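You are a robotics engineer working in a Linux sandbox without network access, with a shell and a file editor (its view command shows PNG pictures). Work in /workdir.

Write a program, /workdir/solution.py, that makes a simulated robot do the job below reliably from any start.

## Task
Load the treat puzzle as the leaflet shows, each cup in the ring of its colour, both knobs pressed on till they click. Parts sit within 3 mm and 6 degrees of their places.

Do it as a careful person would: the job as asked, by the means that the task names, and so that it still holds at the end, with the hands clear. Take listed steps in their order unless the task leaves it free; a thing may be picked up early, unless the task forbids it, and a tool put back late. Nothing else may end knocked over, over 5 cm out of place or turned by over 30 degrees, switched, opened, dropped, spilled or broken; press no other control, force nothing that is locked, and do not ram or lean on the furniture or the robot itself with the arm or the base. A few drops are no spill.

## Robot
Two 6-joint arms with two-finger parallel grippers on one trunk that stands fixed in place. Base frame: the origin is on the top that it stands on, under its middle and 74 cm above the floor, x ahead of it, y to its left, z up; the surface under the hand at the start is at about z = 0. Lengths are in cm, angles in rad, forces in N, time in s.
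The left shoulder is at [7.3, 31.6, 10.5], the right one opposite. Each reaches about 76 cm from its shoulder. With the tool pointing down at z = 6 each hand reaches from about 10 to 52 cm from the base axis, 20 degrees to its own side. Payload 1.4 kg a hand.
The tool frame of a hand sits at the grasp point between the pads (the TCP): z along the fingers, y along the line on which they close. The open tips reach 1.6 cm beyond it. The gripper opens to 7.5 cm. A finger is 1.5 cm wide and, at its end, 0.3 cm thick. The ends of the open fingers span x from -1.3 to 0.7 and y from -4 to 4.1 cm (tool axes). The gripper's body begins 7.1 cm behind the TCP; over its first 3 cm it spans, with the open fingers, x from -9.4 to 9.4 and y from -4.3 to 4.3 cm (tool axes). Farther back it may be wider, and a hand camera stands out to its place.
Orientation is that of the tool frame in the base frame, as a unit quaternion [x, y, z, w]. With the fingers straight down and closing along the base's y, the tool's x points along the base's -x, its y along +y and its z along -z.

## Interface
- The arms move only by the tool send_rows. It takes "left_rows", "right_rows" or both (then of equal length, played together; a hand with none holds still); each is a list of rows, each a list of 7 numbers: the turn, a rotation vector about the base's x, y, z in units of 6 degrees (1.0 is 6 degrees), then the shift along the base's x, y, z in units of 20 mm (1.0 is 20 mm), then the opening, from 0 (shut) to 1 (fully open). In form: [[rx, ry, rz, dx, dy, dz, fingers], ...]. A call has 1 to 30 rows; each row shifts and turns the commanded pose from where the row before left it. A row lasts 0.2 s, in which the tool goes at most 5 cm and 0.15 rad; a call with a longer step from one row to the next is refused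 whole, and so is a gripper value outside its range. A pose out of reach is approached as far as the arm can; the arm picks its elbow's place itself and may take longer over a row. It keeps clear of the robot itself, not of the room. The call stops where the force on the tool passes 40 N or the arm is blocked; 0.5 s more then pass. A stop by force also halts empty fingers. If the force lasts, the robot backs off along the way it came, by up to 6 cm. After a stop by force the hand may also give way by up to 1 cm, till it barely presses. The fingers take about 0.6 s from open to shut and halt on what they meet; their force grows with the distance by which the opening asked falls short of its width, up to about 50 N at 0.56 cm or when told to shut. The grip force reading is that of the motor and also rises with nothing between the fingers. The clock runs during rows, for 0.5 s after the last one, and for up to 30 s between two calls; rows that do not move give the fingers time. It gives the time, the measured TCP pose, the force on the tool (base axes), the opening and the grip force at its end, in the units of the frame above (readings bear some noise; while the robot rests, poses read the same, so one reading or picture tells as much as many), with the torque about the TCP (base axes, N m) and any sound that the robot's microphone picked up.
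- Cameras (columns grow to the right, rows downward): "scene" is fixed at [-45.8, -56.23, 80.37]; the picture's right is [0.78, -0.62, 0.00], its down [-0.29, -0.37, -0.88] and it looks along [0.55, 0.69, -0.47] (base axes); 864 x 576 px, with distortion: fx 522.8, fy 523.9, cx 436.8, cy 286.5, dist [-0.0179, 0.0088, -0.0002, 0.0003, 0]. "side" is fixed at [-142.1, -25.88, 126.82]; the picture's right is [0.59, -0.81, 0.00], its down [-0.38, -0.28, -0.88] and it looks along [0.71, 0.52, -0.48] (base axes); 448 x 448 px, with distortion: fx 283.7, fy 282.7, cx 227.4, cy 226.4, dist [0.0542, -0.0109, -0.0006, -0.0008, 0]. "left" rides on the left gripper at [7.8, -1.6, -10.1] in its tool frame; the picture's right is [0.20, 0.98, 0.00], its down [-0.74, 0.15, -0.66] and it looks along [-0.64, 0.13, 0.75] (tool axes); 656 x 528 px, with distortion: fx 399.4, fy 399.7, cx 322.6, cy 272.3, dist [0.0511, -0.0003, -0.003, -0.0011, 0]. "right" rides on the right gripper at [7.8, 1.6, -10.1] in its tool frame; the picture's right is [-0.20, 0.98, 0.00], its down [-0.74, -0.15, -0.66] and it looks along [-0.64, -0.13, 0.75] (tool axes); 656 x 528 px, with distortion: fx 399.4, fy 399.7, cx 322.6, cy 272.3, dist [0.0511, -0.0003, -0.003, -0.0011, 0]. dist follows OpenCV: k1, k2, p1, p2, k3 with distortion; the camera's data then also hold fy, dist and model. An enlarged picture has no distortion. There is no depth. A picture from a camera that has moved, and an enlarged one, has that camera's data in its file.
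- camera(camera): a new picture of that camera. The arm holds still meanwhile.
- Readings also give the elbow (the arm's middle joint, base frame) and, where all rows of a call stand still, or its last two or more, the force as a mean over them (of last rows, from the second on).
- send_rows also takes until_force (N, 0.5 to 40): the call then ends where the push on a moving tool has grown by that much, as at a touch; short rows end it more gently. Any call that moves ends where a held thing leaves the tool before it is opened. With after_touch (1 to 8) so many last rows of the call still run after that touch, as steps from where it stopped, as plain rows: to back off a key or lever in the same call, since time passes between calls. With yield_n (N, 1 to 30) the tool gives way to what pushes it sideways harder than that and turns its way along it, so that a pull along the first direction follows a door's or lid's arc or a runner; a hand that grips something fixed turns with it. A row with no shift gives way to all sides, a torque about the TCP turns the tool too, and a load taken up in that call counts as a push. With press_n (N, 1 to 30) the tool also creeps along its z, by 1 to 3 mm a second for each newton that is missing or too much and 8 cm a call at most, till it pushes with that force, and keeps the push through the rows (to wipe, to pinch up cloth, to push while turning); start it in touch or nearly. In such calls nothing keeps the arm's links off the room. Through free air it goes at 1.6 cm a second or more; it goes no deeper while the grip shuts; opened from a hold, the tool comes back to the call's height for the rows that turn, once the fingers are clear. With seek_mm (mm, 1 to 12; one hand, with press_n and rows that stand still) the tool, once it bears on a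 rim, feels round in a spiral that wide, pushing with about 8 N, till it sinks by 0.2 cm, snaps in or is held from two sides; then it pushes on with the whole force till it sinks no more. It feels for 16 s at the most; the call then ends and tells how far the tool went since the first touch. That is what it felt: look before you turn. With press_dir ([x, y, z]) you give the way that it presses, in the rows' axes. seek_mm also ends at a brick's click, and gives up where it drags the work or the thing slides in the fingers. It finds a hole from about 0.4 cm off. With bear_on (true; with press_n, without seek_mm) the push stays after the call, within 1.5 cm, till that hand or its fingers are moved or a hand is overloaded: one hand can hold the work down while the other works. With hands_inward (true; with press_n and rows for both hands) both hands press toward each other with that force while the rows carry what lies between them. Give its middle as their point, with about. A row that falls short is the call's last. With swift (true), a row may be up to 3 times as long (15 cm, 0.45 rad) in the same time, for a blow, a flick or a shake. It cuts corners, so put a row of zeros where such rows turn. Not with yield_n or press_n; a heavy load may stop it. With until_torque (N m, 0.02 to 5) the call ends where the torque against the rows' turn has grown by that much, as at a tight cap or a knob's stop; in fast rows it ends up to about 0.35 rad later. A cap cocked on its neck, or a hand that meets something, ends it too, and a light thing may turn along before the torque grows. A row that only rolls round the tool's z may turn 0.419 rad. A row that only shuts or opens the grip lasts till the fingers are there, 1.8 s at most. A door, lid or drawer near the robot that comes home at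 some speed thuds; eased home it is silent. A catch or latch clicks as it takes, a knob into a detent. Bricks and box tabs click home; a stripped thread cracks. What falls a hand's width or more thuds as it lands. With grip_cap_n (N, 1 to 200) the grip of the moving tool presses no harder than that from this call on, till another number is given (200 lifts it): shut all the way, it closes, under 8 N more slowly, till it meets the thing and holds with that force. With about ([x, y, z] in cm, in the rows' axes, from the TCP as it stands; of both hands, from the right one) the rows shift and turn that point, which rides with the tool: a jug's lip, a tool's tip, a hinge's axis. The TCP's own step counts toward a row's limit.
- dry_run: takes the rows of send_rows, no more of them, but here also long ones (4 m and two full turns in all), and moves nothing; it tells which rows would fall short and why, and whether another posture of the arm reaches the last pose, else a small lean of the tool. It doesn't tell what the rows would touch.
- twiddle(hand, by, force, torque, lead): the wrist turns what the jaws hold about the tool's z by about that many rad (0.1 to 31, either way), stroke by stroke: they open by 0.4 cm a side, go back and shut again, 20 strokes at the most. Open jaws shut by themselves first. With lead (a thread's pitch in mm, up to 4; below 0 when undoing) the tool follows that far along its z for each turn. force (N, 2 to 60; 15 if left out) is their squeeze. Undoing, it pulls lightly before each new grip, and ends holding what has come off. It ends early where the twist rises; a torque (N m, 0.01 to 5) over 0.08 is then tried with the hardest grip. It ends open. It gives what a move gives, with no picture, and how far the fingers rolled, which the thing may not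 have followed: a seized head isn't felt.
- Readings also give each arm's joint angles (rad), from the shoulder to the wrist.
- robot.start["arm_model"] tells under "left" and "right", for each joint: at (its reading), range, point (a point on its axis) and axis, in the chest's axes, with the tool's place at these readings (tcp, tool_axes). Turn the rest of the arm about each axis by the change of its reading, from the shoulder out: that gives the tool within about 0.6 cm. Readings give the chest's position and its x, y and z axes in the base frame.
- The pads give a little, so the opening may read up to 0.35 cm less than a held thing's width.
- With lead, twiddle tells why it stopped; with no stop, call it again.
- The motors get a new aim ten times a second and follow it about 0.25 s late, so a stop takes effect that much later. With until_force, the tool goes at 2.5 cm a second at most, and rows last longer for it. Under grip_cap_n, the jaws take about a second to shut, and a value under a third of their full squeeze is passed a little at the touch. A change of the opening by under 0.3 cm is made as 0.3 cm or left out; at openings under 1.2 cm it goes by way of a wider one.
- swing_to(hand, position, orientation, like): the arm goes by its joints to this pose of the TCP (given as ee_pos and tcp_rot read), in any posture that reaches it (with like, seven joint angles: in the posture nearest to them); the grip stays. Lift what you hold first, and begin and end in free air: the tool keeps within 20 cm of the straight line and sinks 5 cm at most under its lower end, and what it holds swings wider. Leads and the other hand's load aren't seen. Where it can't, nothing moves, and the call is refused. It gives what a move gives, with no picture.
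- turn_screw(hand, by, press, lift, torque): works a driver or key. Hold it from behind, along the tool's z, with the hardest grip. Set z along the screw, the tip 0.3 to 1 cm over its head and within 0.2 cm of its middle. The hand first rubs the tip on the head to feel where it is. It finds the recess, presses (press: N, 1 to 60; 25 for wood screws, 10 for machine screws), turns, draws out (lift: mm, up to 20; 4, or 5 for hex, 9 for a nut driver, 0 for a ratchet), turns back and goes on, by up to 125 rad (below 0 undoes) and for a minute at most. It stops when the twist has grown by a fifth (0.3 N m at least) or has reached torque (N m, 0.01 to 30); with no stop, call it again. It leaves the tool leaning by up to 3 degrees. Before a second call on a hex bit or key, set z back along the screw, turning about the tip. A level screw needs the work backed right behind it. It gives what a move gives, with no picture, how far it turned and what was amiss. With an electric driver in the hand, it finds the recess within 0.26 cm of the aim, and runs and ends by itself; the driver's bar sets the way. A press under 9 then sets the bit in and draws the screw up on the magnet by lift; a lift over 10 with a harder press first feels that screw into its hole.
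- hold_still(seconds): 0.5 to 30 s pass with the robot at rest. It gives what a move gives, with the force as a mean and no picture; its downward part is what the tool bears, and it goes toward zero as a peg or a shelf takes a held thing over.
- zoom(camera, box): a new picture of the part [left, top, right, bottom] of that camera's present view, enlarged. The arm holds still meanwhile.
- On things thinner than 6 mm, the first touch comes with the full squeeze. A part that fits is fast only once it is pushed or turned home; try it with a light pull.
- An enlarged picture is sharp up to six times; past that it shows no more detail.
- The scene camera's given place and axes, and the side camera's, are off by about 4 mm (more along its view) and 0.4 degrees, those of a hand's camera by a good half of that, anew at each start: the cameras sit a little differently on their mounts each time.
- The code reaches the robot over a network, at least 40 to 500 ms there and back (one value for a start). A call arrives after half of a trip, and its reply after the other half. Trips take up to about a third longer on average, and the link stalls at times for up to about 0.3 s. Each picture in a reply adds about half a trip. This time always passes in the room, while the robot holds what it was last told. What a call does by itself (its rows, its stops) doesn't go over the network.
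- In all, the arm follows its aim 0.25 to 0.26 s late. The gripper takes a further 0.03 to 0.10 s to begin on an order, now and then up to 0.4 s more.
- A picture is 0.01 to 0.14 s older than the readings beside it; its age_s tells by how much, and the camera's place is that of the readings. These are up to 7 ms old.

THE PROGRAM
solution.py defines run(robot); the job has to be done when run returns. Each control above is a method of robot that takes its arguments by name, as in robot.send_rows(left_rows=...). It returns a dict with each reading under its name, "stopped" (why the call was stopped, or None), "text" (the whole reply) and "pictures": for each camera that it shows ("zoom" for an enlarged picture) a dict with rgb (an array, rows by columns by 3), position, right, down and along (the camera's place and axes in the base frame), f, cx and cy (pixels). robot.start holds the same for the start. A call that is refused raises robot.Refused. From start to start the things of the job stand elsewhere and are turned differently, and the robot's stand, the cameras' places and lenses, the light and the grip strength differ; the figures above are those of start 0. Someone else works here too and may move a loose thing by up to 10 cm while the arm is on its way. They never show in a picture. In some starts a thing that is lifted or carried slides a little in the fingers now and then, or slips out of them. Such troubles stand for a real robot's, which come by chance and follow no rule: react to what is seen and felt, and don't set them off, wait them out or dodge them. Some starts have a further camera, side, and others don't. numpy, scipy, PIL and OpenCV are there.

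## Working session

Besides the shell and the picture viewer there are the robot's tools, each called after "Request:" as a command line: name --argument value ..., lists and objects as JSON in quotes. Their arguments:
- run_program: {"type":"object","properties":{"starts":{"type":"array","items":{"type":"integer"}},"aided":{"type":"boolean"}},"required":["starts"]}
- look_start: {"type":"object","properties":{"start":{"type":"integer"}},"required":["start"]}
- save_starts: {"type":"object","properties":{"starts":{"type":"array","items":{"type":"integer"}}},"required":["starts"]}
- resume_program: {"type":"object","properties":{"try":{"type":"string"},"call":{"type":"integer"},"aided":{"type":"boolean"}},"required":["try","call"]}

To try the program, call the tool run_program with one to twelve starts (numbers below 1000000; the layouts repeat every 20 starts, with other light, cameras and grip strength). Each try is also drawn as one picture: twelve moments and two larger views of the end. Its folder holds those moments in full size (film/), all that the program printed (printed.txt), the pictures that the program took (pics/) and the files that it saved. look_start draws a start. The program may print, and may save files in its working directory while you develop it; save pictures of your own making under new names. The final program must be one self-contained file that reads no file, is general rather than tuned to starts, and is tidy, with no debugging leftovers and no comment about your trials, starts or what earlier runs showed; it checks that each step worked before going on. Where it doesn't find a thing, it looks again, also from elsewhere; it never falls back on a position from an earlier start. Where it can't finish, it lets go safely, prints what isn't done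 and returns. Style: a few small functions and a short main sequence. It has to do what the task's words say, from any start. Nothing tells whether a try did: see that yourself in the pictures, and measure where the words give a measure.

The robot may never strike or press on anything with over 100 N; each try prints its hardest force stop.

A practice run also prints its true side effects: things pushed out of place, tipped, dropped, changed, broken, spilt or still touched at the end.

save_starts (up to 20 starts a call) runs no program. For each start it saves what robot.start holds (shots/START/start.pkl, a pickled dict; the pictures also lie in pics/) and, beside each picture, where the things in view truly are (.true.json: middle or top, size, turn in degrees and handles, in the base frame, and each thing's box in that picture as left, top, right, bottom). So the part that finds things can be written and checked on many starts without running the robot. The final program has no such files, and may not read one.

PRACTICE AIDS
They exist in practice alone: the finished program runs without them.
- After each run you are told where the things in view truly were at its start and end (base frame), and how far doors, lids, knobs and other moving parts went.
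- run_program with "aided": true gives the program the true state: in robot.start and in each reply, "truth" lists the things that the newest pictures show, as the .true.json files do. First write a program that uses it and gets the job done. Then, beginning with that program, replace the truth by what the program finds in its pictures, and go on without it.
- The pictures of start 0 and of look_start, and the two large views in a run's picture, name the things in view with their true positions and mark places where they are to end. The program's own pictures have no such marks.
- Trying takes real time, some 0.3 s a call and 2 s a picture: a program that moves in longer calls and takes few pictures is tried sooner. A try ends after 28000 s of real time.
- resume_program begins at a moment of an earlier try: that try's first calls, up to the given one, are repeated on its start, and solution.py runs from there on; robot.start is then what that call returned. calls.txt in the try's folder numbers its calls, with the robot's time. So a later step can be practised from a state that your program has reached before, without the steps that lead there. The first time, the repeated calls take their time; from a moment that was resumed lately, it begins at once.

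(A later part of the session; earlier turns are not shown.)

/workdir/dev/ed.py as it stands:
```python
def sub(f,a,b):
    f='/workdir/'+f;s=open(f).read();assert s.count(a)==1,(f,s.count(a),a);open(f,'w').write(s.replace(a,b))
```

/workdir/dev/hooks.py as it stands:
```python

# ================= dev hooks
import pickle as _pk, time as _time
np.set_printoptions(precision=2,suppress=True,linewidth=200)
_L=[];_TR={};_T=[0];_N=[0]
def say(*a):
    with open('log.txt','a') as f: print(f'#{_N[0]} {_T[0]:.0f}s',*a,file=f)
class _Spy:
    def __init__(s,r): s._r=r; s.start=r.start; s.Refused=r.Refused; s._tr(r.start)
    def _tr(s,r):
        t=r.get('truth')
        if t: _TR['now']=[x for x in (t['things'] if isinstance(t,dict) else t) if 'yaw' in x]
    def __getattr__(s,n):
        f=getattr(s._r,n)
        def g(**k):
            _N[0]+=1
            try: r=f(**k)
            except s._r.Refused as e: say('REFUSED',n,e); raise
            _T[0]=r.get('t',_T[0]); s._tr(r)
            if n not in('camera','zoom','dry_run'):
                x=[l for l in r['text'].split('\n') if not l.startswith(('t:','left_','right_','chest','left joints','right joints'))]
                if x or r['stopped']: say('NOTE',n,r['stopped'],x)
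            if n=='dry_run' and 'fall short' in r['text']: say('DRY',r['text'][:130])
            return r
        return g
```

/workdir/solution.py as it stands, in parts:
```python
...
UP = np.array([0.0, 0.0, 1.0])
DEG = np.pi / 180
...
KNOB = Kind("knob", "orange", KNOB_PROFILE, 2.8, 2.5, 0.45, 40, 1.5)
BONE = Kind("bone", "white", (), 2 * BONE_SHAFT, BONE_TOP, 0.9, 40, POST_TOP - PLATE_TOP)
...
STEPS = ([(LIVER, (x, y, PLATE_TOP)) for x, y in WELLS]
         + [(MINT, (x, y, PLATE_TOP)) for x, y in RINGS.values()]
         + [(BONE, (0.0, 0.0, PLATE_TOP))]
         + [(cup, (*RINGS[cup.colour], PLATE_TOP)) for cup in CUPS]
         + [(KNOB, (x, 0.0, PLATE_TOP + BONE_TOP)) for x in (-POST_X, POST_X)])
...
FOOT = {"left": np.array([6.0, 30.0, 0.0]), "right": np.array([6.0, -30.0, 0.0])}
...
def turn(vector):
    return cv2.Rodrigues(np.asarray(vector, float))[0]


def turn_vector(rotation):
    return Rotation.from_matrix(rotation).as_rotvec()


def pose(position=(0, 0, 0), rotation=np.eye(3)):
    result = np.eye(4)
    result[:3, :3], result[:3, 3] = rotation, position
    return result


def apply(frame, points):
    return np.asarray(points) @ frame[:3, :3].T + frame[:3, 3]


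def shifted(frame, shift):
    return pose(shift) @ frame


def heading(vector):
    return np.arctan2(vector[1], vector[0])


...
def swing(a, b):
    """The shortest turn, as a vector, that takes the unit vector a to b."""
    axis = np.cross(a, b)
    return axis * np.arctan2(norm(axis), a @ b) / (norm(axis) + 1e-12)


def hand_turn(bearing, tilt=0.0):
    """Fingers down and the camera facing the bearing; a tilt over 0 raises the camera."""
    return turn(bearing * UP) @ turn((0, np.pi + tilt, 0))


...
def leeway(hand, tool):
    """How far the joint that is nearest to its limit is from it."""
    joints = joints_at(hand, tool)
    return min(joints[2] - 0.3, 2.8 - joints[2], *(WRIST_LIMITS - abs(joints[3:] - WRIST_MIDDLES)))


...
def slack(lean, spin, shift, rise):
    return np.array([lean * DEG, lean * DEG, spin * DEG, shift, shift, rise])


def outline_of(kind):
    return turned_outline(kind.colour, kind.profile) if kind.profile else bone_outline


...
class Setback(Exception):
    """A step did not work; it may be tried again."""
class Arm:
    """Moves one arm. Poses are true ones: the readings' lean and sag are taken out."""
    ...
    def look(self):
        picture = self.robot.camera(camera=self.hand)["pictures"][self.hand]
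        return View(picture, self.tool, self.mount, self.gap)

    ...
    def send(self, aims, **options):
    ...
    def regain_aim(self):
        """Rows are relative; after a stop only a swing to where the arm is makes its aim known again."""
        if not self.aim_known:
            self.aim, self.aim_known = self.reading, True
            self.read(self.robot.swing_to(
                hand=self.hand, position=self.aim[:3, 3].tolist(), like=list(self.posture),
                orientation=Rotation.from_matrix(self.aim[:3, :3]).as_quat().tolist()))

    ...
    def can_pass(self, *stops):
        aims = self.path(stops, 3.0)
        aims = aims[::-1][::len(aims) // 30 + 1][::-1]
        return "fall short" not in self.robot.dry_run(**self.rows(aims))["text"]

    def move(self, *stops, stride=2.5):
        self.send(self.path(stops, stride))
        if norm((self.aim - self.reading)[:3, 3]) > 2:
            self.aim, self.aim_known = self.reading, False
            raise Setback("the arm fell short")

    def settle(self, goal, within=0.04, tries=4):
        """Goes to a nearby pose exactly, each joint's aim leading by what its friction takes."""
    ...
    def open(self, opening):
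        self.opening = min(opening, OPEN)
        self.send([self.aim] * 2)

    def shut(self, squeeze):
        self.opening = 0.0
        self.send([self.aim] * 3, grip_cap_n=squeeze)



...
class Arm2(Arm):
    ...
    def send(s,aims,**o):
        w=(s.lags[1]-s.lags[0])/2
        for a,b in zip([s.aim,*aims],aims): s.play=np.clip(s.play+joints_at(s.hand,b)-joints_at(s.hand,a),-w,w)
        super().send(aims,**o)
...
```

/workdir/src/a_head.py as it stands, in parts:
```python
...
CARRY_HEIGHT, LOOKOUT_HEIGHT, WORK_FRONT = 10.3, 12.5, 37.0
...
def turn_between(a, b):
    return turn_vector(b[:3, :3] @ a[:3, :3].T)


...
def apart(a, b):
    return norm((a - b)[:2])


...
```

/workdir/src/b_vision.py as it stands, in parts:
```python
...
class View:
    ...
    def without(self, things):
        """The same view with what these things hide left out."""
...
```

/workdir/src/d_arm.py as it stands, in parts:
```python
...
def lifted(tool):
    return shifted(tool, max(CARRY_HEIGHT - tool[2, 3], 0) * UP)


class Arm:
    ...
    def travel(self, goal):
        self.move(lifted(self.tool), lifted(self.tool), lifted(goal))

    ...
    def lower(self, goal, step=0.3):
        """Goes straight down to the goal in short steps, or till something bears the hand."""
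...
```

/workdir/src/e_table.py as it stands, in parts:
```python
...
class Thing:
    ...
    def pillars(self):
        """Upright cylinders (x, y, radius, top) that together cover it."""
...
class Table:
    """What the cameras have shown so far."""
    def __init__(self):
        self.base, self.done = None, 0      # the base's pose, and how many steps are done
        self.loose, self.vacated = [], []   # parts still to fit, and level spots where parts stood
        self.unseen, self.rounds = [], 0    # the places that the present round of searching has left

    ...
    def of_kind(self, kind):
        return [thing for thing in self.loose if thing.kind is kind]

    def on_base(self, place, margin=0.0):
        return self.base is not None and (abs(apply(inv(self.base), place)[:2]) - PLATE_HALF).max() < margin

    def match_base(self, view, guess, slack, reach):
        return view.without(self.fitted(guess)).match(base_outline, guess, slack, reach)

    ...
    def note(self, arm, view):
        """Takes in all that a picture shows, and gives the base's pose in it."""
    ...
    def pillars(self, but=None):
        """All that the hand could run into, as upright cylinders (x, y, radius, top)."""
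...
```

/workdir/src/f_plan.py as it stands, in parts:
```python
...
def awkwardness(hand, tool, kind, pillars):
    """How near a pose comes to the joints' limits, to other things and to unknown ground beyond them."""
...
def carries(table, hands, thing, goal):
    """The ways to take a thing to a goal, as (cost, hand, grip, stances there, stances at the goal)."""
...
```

```bash
cd /workdir && cat > src/g_look.py <<'E'
# ---------------------------------------------------------------- looking round

class Stuck(Exception):
    """The job cannot be finished."""


class Bench:
    """Both arms and what they know of the table."""

    def __init__(self, robot):
        self.arms, self.table = {hand: Arm(robot, hand) for hand in FOOT}, Table()
        for arm in self.arms.values():
            arm.regain_aim()

    def rest(self, hand):
        arm, bearing = self.arms[hand], np.sign(FOOT[hand][1]) * 35 * DEG
        tool = pose(FOOT[hand] + turn(bearing * UP) @ (22, 0, LOOKOUT_HEIGHT), hand_turn(bearing))
        if norm((tool - arm.tool)[:3, 3]) > 3:
            arm.travel(tool)

    def use(self, hand):
        """Gives an arm, with the other one out of its way."""
        self.rest("left" if hand == "right" else "right")
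        return self.arms[hand]


def lookouts(table, hand, place, aside):
    """Poses over the work area from which a hand's camera sees a place."""
    middle = 10.0 if table.base is None else table.base[1, 3]
    for distance, angle, tilt in product((4, 12, 20), (0, 0.6, -0.6, 1.2, -1.2), (0, -15 * DEG)):
        bearing = heading(place - FOOT[hand]) + aside + angle
        spot = (*place[:2], LOOKOUT_HEIGHT) - turn(bearing * UP) @ (distance, 0, 0)
        tool = pose(spot, hand_turn(bearing, tilt))
        if (13 < spot[0] < WORK_FRONT and abs(spot[1] - middle) < 36 and apart(spot, FOOT[hand]) > 17
                and (distance > 4 or not tilt) and leeway(hand, tool) > 0.06):
            yield tool


def look_at(bench, place, aside=0.0, hands=tuple(FOOT)):
    for hand in sorted(hands, key=lambda hand: apart(place, FOOT[hand])):
        for tool in islice(lookouts(bench.table, hand, place, aside), 5):
            arm = bench.use(hand)
            if arm.can_pass(tool):
                arm.travel(tool)
                say("LOOK", hand, place[:2], tool[:2, 3])  #DEV
                return bench.table.note(arm, arm.look())


def search(bench, name, found, near):
    """Looks over the table from near to far, and again from other sides, till found() holds."""
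    table, rounds = bench.table, 0
    while not found():
        if not table.unseen:
            if (rounds := rounds + 1) > 3:
                raise Stuck(f"no {name} found")
            table.unseen = [np.array([x, y, 2.0]) for x in range(3, 50, 6) for y in range(-50, 71, 6)]
        place = table.unseen.pop(np.argmin([apart(place, near) for place in table.unseen]))
        look_at(bench, place, aside=(0, 0, 0.5, -0.5)[rounds])


def find_base(bench):
    """Finds the base, and shows it to each hand so that both know which way is level."""
    table = bench.table
    near = np.array([27.0, 12.0, 0.0]) if table.base is None else table.base[:3, 3]
    table.base, table.unseen = None, []
    search(bench, "base", lambda: table.base is not None, near)
    for hand, aside in product(FOOT, (0, 0.4, -0.4)):
        if not bench.arms[hand].sightings:
            look_at(bench, table.base[:3, 3], aside, [hand])


E
cat > src/h_steps.py <<'E'
# ---------------------------------------------------------------- taking a part

def choose_carry(bench, thing, goal, hands=tuple(FOOT)):
    """The best way to take a thing to a goal that the arm can really go, as (arm, grip, take, put)."""
    for cost, hand, grip, takes, puts in carries(bench.table, hands, thing, goal)[:8]:
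        arm = bench.use(hand)
        take = next((tool for extra, tool in takes[:10]
                     if extra < takes[0][0] + 4 and arm.can_pass(lifted(tool), tool)), None)
        if take is not None:
            for extra, put in puts[:6]:
                if extra < puts[0][0] + 4 and arm.can_pass(lifted(take), lifted(put), put):
                    say("PLAN", thing.kind.name, hand, round(cost, 1), "tilt", round(np.arcsin(-grip[0, 2]) / DEG), take[:3, 3], round(heading(-take[:, 0]) / DEG), put[:3, 3], round(heading(-put[:, 0]) / DEG))  #DEV
                    return arm, grip, take, put


def spun_like(frame, like, kind):
    """The same pose of a part, turned about its own axis to face as the other does."""
    spin = heading(frame[:3, :3].T @ like[:3, 0])
    return frame @ pose(rotation=turn((np.round(spin / np.pi) * np.pi if kind is BONE else spin) * UP))


def take(table, arm, thing, grip, tool):
    kind, expected = thing.kind, tool @ inv(grip)
    planned = awkwardness(arm.hand, tool, kind, table.pillars(but=thing))
    arm.opening = kind.opening
    arm.travel(tool)
    table.loose.remove(thing)
    table.note(arm, arm.look())
    thing = next((other for other in table.of_kind(kind) if apart(other.middle, thing.middle) < 2.5), None)
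    if thing is None:
        table.lost(expected[:3, 3])
        raise Setback(f"the {kind.name} is no longer there")
    part = spun_like(thing.pose, expected, kind)
    if awkwardness(arm.hand, part @ grip, kind, table.pillars(but=thing)) > planned + 3:
        raise Setback(f"the {kind.name} needs another grip")
    for height in (kind.height - kind.tips + 0.9, 0.3):
        arm.settle(shifted(part @ grip, height * UP), within=0.15)
        match = arm.look().match(outline_of(kind), part, slack(0.5, 1, 0.4, 0.4), 20)
        say("   pick", 10 * (match.pose - part)[:3, 3], match.hits, round(match.share, 2))  #DEV
        if match.share < 0.55:
            raise Setback(f"the {kind.name} has moved")
        part = thing.pose = match.pose
    arm.settle(part @ grip, within=0.1, tries=2)
    arm.shut(kind.squeeze)
    say("   shut", 10 * (arm.tool - part @ grip)[:3, 3], arm.gap)  #DEV
    if abs(arm.gap - kind.width) > 0.6:
        raise Setback(f"the fingers missed the {kind.name}")
    held = inv(arm.tool) @ part
    held = pose(held[:3, 3] * (1, 0, 1), turn(swing(held[:3, 1], np.eye(3)[1])) @ held[:3, :3])
    arm.held = Thing(kind, held)
    table.loose.remove(thing)
    table.vacated.append(thing)
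    arm.move(shifted(arm.tool, UP), pace=0.2)


# ---------------------------------------------------------------- fitting a part

def see_held(arm, view):
    """The held part as the picture shows it; it may have slid in the fingers."""
    kind, guess = arm.held.kind, view.tool @ arm.held.pose
    match = view.match(outline_of(kind), guess, slack(0.4, 0.5, 0.2, 0.2), 12)
    slid = view.match(outline_of(kind), guess, np.array([DEG, 12 * DEG, DEG, 0.7, 0.1, 0.7]), 32)
    if slid.hits > 1.15 * match.hits + 3 and slid.share > 0.6:
        match, arm.held.pose = slid, inv(view.tool) @ slid.pose
    say("   held", 10 * (inv(guess) @ match.pose)[:3, 3], turn_vector((inv(guess) @ match.pose)[:3, :3]) / DEG, match.hits, round(match.share, 2), "SLID" * (match is slid))  #DEV
    if arm.gap < kind.width - 1.2 or match.share < 0.3:
        raise Setback(f"the {kind.name} has slipped")
    return Thing(kind, match.pose)


def sight(table, arm, base):
    """The base and the held part in one new picture."""
    view = arm.look()
    part = see_held(arm, view)
    match = table.match_base(view.without([part]), base, slack(0.5, 0.7, 0.4, 0.4), 20)
    say("   sight", match.hits, round(match.share, 2))  #DEV
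    truth_check(part, match.pose)  #DEV
    if match.hits < 30 or match.share < 0.45:
        raise Setback("the base has moved")
    return match.pose, part


def tool_for(arm, part, goal):
    """The tool's pose that brings the held part to the goal."""
    return spun_like(goal, part.pose, part.kind) @ inv(part.pose) @ arm.tool


def line_up(table, arm, base, part, seat):
    """Brings the held part right over its seat, just clear of the rim or post."""
    over = pose(seat + (part.kind.entry + 0.3) * UP)
    arm.settle(tool_for(arm, part, base @ shifted(over, 0.3 * UP)), within=0.15)
    for attempt in range(8):
        base, part = sight(table, arm, base)
        miss = (inv(base @ over) @ part.pose)[:3, 3]
        say("   miss", 10 * miss)  #DEV
        if norm(miss * (1, 1, 0.3)) < 0.075 + 0.01 * attempt:
            return base, part
        arm.settle(tool_for(arm, part, base @ over), within=0.06)
    raise Setback(f"the {part.kind.name} does not line up")


def seated(part, goal, within=0.27):
    miss = inv(spun_like(goal, part.pose, part.kind)) @ part.pose
    say("   seated?", 10 * miss[:3, 3], turn_vector(miss[:3, :3]) / DEG)  #DEV
    return norm(miss[:2, 3]) < within and miss[2, 3] < within and norm(turn_vector(miss[:3, :3])) < 8 * DEG


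def press(arm):
    arm.clicked = False
    for force in (10, 20, 30):
        before = arm.tool
        arm.send([arm.aim] * 8, press_n=force)
        say("   press", force, 10 * (arm.tool - before)[:3, 3], turn_between(before, arm.tool) / DEG, arm.force, arm.clicked)  #DEV
        if arm.clicked:
            break
    arm.regain_aim()


def fit(table, arm, seat, tool):
    kind = arm.held.kind
    arm.travel(tool)
    view = arm.look()
    part = see_held(arm, view)
    view = view.without([part])
    held = inv(view.tool) @ part.pose
    base = table.note(arm, view)
    if base is None:
        raise Setback("the base has moved")
    part.pose = arm.tool @ held
    for _ in range(3):
        base, part = line_up(table, arm, base, part, seat)
        arm.lower(tool_for(arm, part, base @ pose(seat)))
        if kind is KNOB:
            press(arm)
        base, part = sight(table, arm, base)
        if seated(part, base @ pose(seat)):
            break
        arm.settle(shifted(arm.tool, (seat[2] + kind.entry + 0.3 - (inv(base) @ part.pose)[2, 3]) * UP), within=0.2)
    arm.open(kind.width + 0.9)
    arm.settle(shifted(arm.tool, (kind.height - kind.tips + 0.5) * UP), tries=1)
    view = arm.look()
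    base = table.match_base(view.without([part]), base, slack(0.5, 0.7, 0.4, 0.4), 20).pose
    match = view.match(outline_of(kind), spun_like(base @ pose(seat), part.pose, kind), slack(1, 1, 0.3, 0.3), 20)
    say("RESULT", kind.name, seated(Thing(kind, match.pose), base @ pose(seat)), match.hits, round(match.share, 2))  #DEV
    truth_check(Thing(kind, match.pose), base)  #DEV


def run(robot):
    robot = _Spy(robot)  #DEV
    bench = Bench(robot)
    table = bench.table
    find_base(bench)
    for kind, seat in STEPS:
        for _ in range(4):
            try:
                search(bench, kind.name, lambda: table.of_kind(kind), table.base[:3, 3])
                goal = table.base @ pose(seat)
                thing = min(table.of_kind(kind), key=lambda thing: apart(thing.middle, goal[:3, 3]))
                plan = choose_carry(bench, thing, goal)
                if plan:
                    arm, grip, here, there = plan
                    take(table, arm, thing, grip, here)
                    fit(table, arm, seat, there)
                break
            except Setback as setback:
                say("SETBACK", setback)  #DEV
                arm.regain_aim()
                arm.open(kind.opening)
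        table.done += 1
    for hand in FOOT:
        bench.rest(hand)
E
cat >> dev/hooks.py <<'E'
_K=[]
def keep(arm):
    _K.append(dict(n=_N[0],hand=arm.hand,tool=arm.tool,mount=arm.mount,gap=arm.gap,truth=_TR.get('now'),held=arm.held and (arm.held.kind.name,arm.held.pose.copy())));_pk.dump(_K,open('keep.pkl','wb'))
def truth_check(part,base):
    T=_TR.get('now') or []
    b=[t for t in T if t['name']=='puzzle base'];key='hiding' if 'cup' in part.kind.name else part.kind.name
    c=[t for t in T if key in t['name']]
    if b and c:
        B=pose([*b[0]['centre'][:2],0],turn(UP*b[0]['yaw']*DEG));m=apply(inv(base),part.middle)
        t=min(c,key=lambda t:norm(apply(inv(B),t['centre'])-m));say('      truth: est-true mm',10*(m-apply(inv(B),t['centre'])),'tilt',t['tilt'],'base',b[0]['centre'][:2],b[0]['yaw'])
E
sed -i 's/precision=2/precision=1/' dev/hooks.py
cat > dev/build.sh <<'E'
#!/bin/bash
# usage: build.sh [extra files...]  -> solution.py ; without extras: final build
cd /workdir
if [ $# = 0 ]; then cat src/[a-y]_*.py | grep -v '#DEV$' > solution.py; else cat src/[a-y]_*.py "$@" > solution.py; fi
python3 -m py_compile solution.py
E
cd dev && python3 - <<'E'
from ed import sub
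sub('src/e_table.py',"self.unseen, self.rounds = [], 0    # the","self.unseen = []                    # the")
sub('src/e_table.py',"    def on_base(","    def lost(self, place):\n        self.unseen = []\n\n    def on_base(")
E
cd ..; dev/build.sh dev/hooks.py
```

```text
(no output)
```

Request:
run_program --starts '[1,2,8,9]' --aided true

```text
start 1: the program crashed; ended at 2 s after 2 calls; force stops 0; side effects: none; picture: runs/012_start1/film.png
truly, at the start (base frame, cm): puzzle base middle [23.8, 13.2, 2.9], turned 178.0 degrees; mint treat middle [39.1, 49.0, 1.6], turned 89.0 degrees; liver treat middle [30.0, 50.3, 1.6], turned 73.0 degrees; mint treat middle [35.3, 42.3, 1.6], turned -37.0 degrees; liver treat middle [43.5, 27.4, 0.8], turned 127.0 degrees; mint treat middle [28.0, 44.8, 1.6], turned -10.0 degrees; liver treat middle [29.4, 35.5, 1.6], turned -11.0 degrees; mint treat middle [23.3, 43.0, 1.6], turned -90.0 degrees; hiding cup middle [30.0, -9.0, 2.7], turned -90.0 degrees; hiding cup middle [30.2, -19.0, 2.7], turned -90.0 degrees; hiding cup middle [20.9, -13.1, 2.7], turned -25.0 degrees; hiding cup middle [10.3, -13.8, 1.9], turned 26.0 degrees; bone cover middle [38.3, -14.0, 2.1], turned -90.0 degrees; lock knob middle [20.6, 48.1, 2.1], turned 21.0 degrees; lock knob middle [21.1, 33.7, 2.1], turned -2.0 degrees; treat parts board middle [30.5, 43.0, 0.6], turned -90.0 degrees
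truly, at the end (base frame, cm): puzzle base middle [23.8, 13.2, 2.9], turned 178.0 degrees; mint treat middle [39.1, 49.0, 1.6], turned 89.0 degrees; liver treat middle [30.0, 50.3, 1.6], turned 73.0 degrees; mint treat middle [35.3, 42.3, 1.6], turned -37.0 degrees; liver treat middle [43.5, 27.4, 0.8], turned 127.0 degrees; mint treat middle [28.0, 44.8, 1.6], turned -10.0 degrees; liver treat middle [29.4, 35.5, 1.6], turned -11.0 degrees; mint treat middle [23.3, 43.0, 1.6], turned -90.0 degrees; hiding cup middle [30.0, -9.0, 2.7], turned -90.0 degrees; hiding cup middle [30.2, -19.0, 2.7], turned -90.0 degrees; hiding cup middle [20.9, -13.1, 2.7], turned -25.0 degrees; hiding cup middle [10.3, -13.8, 1.9], turned 26.0 degrees; bone cover middle [38.3, -14.0, 2.1], turned -90.0 degrees; lock knob middle [20.6, 48.1, 2.1], turned 21.0 degrees; lock knob middle [21.1, 33.7, 2.1], turned -2.0 degrees; treat parts board middle [30.5, 43.0, 0.6], turned -90.0 degrees
Traceback (most recent call last):
  File "solution.py", line 1019, in run
    find_base(bench)
    ~~~~~~~~~^^^^^^^
  File "solution.py", line 862, in find_base
    search(bench, "base", lambda: table.base is not None, near)
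    ~~~~~~^^^^^^^^^^^^^^^^^^^^^^^^^^^^^^^^^^^^^^^^^^^^^^^^^^^^^
  File "solution.py", line 854, in search
    look_at(bench, place, aside=(0, 0, 0.5, -0.5)[rounds])
    ~~~~~~~^^^^^^^^^^^^^^^^^^^^^^^^^^^^^^^^^^^^^^^^^^^^^^^
  File "solution.py", line 837, in look_at
    for tool in islice(lookouts(bench.table, hand, place, aside), 5):
                ^^^^^^
NameError: name 'islice' is not defined. Did you mean: 'slice'?

start 2: the program crashed; ended at 2 s after 2 calls; force stops 0; side effects: none; picture: runs/012_start2/film.png
truly, at the start (base frame, cm): puzzle base middle [20.9, 9.2, 2.9], turned -100.0 degrees; mint treat middle [38.3, 39.0, 1.6], turned -134.0 degrees; liver treat middle [36.2, 32.5, 1.6], turned 96.0 degrees; mint treat middle [23.9, 27.4, 1.6], turned 129.0 degrees; liver treat middle [26.6, 32.7, 1.6], turned 12.0 degrees; mint treat middle [42.8, 21.3, 0.8], turned -65.0 degrees; liver treat middle [30.7, 30.2, 1.6], turned -90.0 degrees; mint treat middle [23.3, 38.0, 1.6], turned -90.0 degrees; hiding cup middle [30.6, -12.6, 2.7], turned 143.0 degrees; hiding cup middle [28.6, -25.4, 2.7], turned 73.0 degrees; hiding cup middle [13.9, -11.7, 1.9], turned -118.0 degrees; hiding cup middle [20.8, -24.5, 2.7], turned 29.0 degrees; bone cover middle [37.3, -23.1, 2.1], turned -98.0 degrees; lock knob middle [19.8, 43.8, 2.1], turned -25.0 degrees; lock knob middle [28.9, 37.4, 2.1], turned -149.0 degrees; cup parts board middle [29.6, -21.9, 0.6], turned -98.0 degrees
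truly, at the end (base frame, cm): puzzle base middle [20.9, 9.2, 2.9], turned -100.0 degrees; mint treat middle [38.3, 39.0, 1.6], turned -134.0 degrees; liver treat middle [36.2, 32.5, 1.6], turned 96.0 degrees; mint treat middle [23.9, 27.4, 1.6], turned 129.0 degrees; liver treat middle [26.6, 32.7, 1.6], turned 12.0 degrees; mint treat middle [42.8, 21.3, 0.8], turned -65.0 degrees; liver treat middle [30.7, 30.2, 1.6], turned -90.0 degrees; mint treat middle [23.3, 38.0, 1.6], turned -90.0 degrees; hiding cup middle [30.6, -12.6, 2.7], turned 143.0 degrees; hiding cup middle [28.6, -25.4, 2.7], turned 73.0 degrees; hiding cup middle [13.9, -11.7, 1.9], turned -118.0 degrees; hiding cup middle [20.8, -24.5, 2.7], turned 29.0 degrees; bone cover middle [37.3, -23.1, 2.1], turned -98.0 degrees; lock knob middle [19.8, 43.8, 2.1], turned -25.0 degrees; lock knob middle [28.9, 37.4, 2.1], turned -149.0 degrees; cup parts board middle [29.6, -21.9, 0.6], turned -98.0 degrees
Traceback (most recent call last):
  File "solution.py", line 1019, in run
    find_base(bench)
    ~~~~~~~~~^^^^^^^
  File "solution.py", line 862, in find_base
    search(bench, "base", lambda: table.base is not None, near)
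    ~~~~~~^^^^^^^^^^^^^^^^^^^^^^^^^^^^^^^^^^^^^^^^^^^^^^^^^^^^^
  File "solution.py", line 854, in search
    look_at(bench, place, aside=(0, 0, 0.5, -0.5)[rounds])
    ~~~~~~~^^^^^^^^^^^^^^^^^^^^^^^^^^^^^^^^^^^^^^^^^^^^^^^
  File "solution.py", line 837, in look_at
    for tool in islice(lookouts(bench.table, hand, place, aside), 5):
                ^^^^^^
NameError: name 'islice' is not defined. Did you mean: 'slice'?

start 8: the program crashed; ended at 2 s after 2 calls; force stops 0; side effects: none; picture: runs/012_start8/film.png
truly, at the start (base frame, cm): puzzle base middle [30.0, 6.8, 2.9], turned 1.0 degrees; mint treat middle [38.8, 40.6, 1.6], turned 0.0 degrees; liver treat middle [39.5, 28.9, 1.6], turned 37.0 degrees; mint treat middle [34.1, 25.0, 1.6], turned 175.0 degrees; liver treat middle [20.2, 36.1, 1.6], turned 15.0 degrees; mint treat middle [28.1, 36.5, 1.6], turned 92.0 degrees; liver treat middle [34.6, 33.4, 1.6], turned -50.0 degrees; mint treat middle [20.2, 31.1, 1.6], turned 1.0 degrees; hiding cup middle [31.1, -28.2, 2.7], turned -82.0 degrees; hiding cup middle [20.7, -15.9, 2.7], turned -128.0 degrees; hiding cup middle [22.6, -31.9, 2.7], turned 51.0 degrees; bone cover middle [38.4, -22.1, 2.1], turned -82.0 degrees; lock knob middle [29.4, 25.6, 2.1], turned -65.0 degrees; treat parts board middle [29.4, 33.4, 0.6], turned -90.0 degrees; cup parts board middle [30.7, -23.2, 0.6], turned -82.0 degrees; puzzle leaflet middle [59.9, 15.8, 13.3], turned -91.0 degrees
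truly, at the end (base frame, cm): puzzle base middle [30.0, 6.8, 2.9], turned 1.0 degrees; mint treat middle [38.8, 40.6, 1.6], turned 0.0 degrees; liver treat middle [39.5, 28.9, 1.6], turned 37.0 degrees; mint treat middle [34.1, 25.0, 1.6], turned 175.0 degrees; liver treat middle [20.2, 36.1, 1.6], turned 15.0 degrees; mint treat middle [28.1, 36.5, 1.6], turned 92.0 degrees; liver treat middle [34.6, 33.4, 1.6], turned -50.0 degrees; mint treat middle [20.2, 31.1, 1.6], turned 1.0 degrees; hiding cup middle [31.1, -28.2, 2.7], turned -82.0 degrees; hiding cup middle [20.7, -15.9, 2.7], turned -128.0 degrees; hiding cup middle [22.6, -31.9, 2.7], turned 51.0 degrees; bone cover middle [38.4, -22.1, 2.1], turned -82.0 degrees; lock knob middle [29.4, 25.6, 2.1], turned -65.0 degrees; treat parts board middle [29.4, 33.4, 0.6], turned -90.0 degrees; cup parts board middle [30.7, -23.2, 0.6], turned -82.0 degrees; puzzle leaflet middle [59.9, 15.8, 13.3], turned -91.0 degrees
Traceback (most recent call last):
  File "solution.py", line 1019, in run
    find_base(bench)
    ~~~~~~~~~^^^^^^^
  File "solution.py", line 862, in find_base
    search(bench, "base", lambda: table.base is not None, near)
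    ~~~~~~^^^^^^^^^^^^^^^^^^^^^^^^^^^^^^^^^^^^^^^^^^^^^^^^^^^^^
  File "solution.py", line 854, in search
    look_at(bench, place, aside=(0, 0, 0.5, -0.5)[rounds])
    ~~~~~~~^^^^^^^^^^^^^^^^^^^^^^^^^^^^^^^^^^^^^^^^^^^^^^^
  File "solution.py", line 837, in look_at
    for tool in islice(lookouts(bench.table, hand, place, aside), 5):
                ^^^^^^
NameError: name 'islice' is not defined. Did you mean: 'slice'?

start 9: the program crashed; ended at 2 s after 2 calls; force stops 0; side effects: none; picture: runs/012_start9/film.png
truly, at the start (base frame, cm): puzzle base middle [21.6, 10.0, 2.9], turned -178.0 degrees; mint treat middle [37.7, 43.4, 1.6], turned -89.0 degrees; liver treat middle [40.3, 35.8, 1.6], turned -156.0 degrees; mint treat middle [32.2, 39.4, 1.6], turned -100.0 degrees; liver treat middle [21.1, 30.5, 1.6], turned 8.0 degrees; mint treat middle [34.0, 32.4, 1.6], turned -3.0 degrees; liver treat middle [21.2, 43.8, 1.6], turned -100.0 degrees; mint treat middle [20.5, 37.5, 1.6], turned -124.0 degrees; hiding cup middle [29.0, -11.4, 2.7], turned -47.0 degrees; hiding cup middle [32.2, -26.1, 2.7], turned 177.0 degrees; hiding cup middle [4.0, -11.0, 1.9], turned -53.0 degrees; hiding cup middle [22.0, -14.0, 2.7], turned -178.0 degrees; bone cover middle [39.1, -17.5, 2.1], turned -88.0 degrees; lock knob middle [26.5, 25.8, 2.1], turned 55.0 degrees; lock knob middle [20.4, 25.0, 2.1], turned 159.0 degrees; treat parts board middle [30.8, 35.7, 0.6], turned -89.0 degrees
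truly, at the end (base frame, cm): puzzle base middle [21.6, 10.0, 2.9], turned -178.0 degrees; mint treat middle [37.7, 43.4, 1.6], turned -89.0 degrees; liver treat middle [40.3, 35.8, 1.6], turned -156.0 degrees; mint treat middle [32.2, 39.4, 1.6], turned -100.0 degrees; liver treat middle [21.1, 30.5, 1.6], turned 8.0 degrees; mint treat middle [34.0, 32.4, 1.6], turned -3.0 degrees; liver treat middle [21.2, 43.8, 1.6], turned -100.0 degrees; mint treat middle [20.5, 37.5, 1.6], turned -124.0 degrees; hiding cup middle [29.0, -11.4, 2.7], turned -47.0 degrees; hiding cup middle [32.2, -26.1, 2.7], turned 177.0 degrees; hiding cup middle [4.0, -11.0, 1.9], turned -53.0 degrees; hiding cup middle [22.0, -14.0, 2.7], turned -178.0 degrees; bone cover middle [39.1, -17.5, 2.1], turned -88.0 degrees; lock knob middle [26.5, 25.8, 2.1], turned 55.0 degrees; lock knob middle [20.4, 25.0, 2.1], turned 159.0 degrees; treat parts board middle [30.8, 35.7, 0.6], turned -89.0 degrees
Traceback (most recent call last):
  File "solution.py", line 1019, in run
    find_base(bench)
    ~~~~~~~~~^^^^^^^
  File "solution.py", line 862, in find_base
    search(bench, "base", lambda: table.base is not None, near)
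    ~~~~~~^^^^^^^^^^^^^^^^^^^^^^^^^^^^^^^^^^^^^^^^^^^^^^^^^^^^^
  File "solution.py", line 854, in search
    look_at(bench, place, aside=(0, 0, 0.5, -0.5)[rounds])
    ~~~~~~~^^^^^^^^^^^^^^^^^^^^^^^^^^^^^^^^^^^^^^^^^^^^^^^
  File "solution.py", line 837, in look_at
    for tool in islice(lookouts(bench.table, hand, place, aside), 5):
                ^^^^^^
NameError: name 'islice' is not defined. Did you mean: 'slice'?
```

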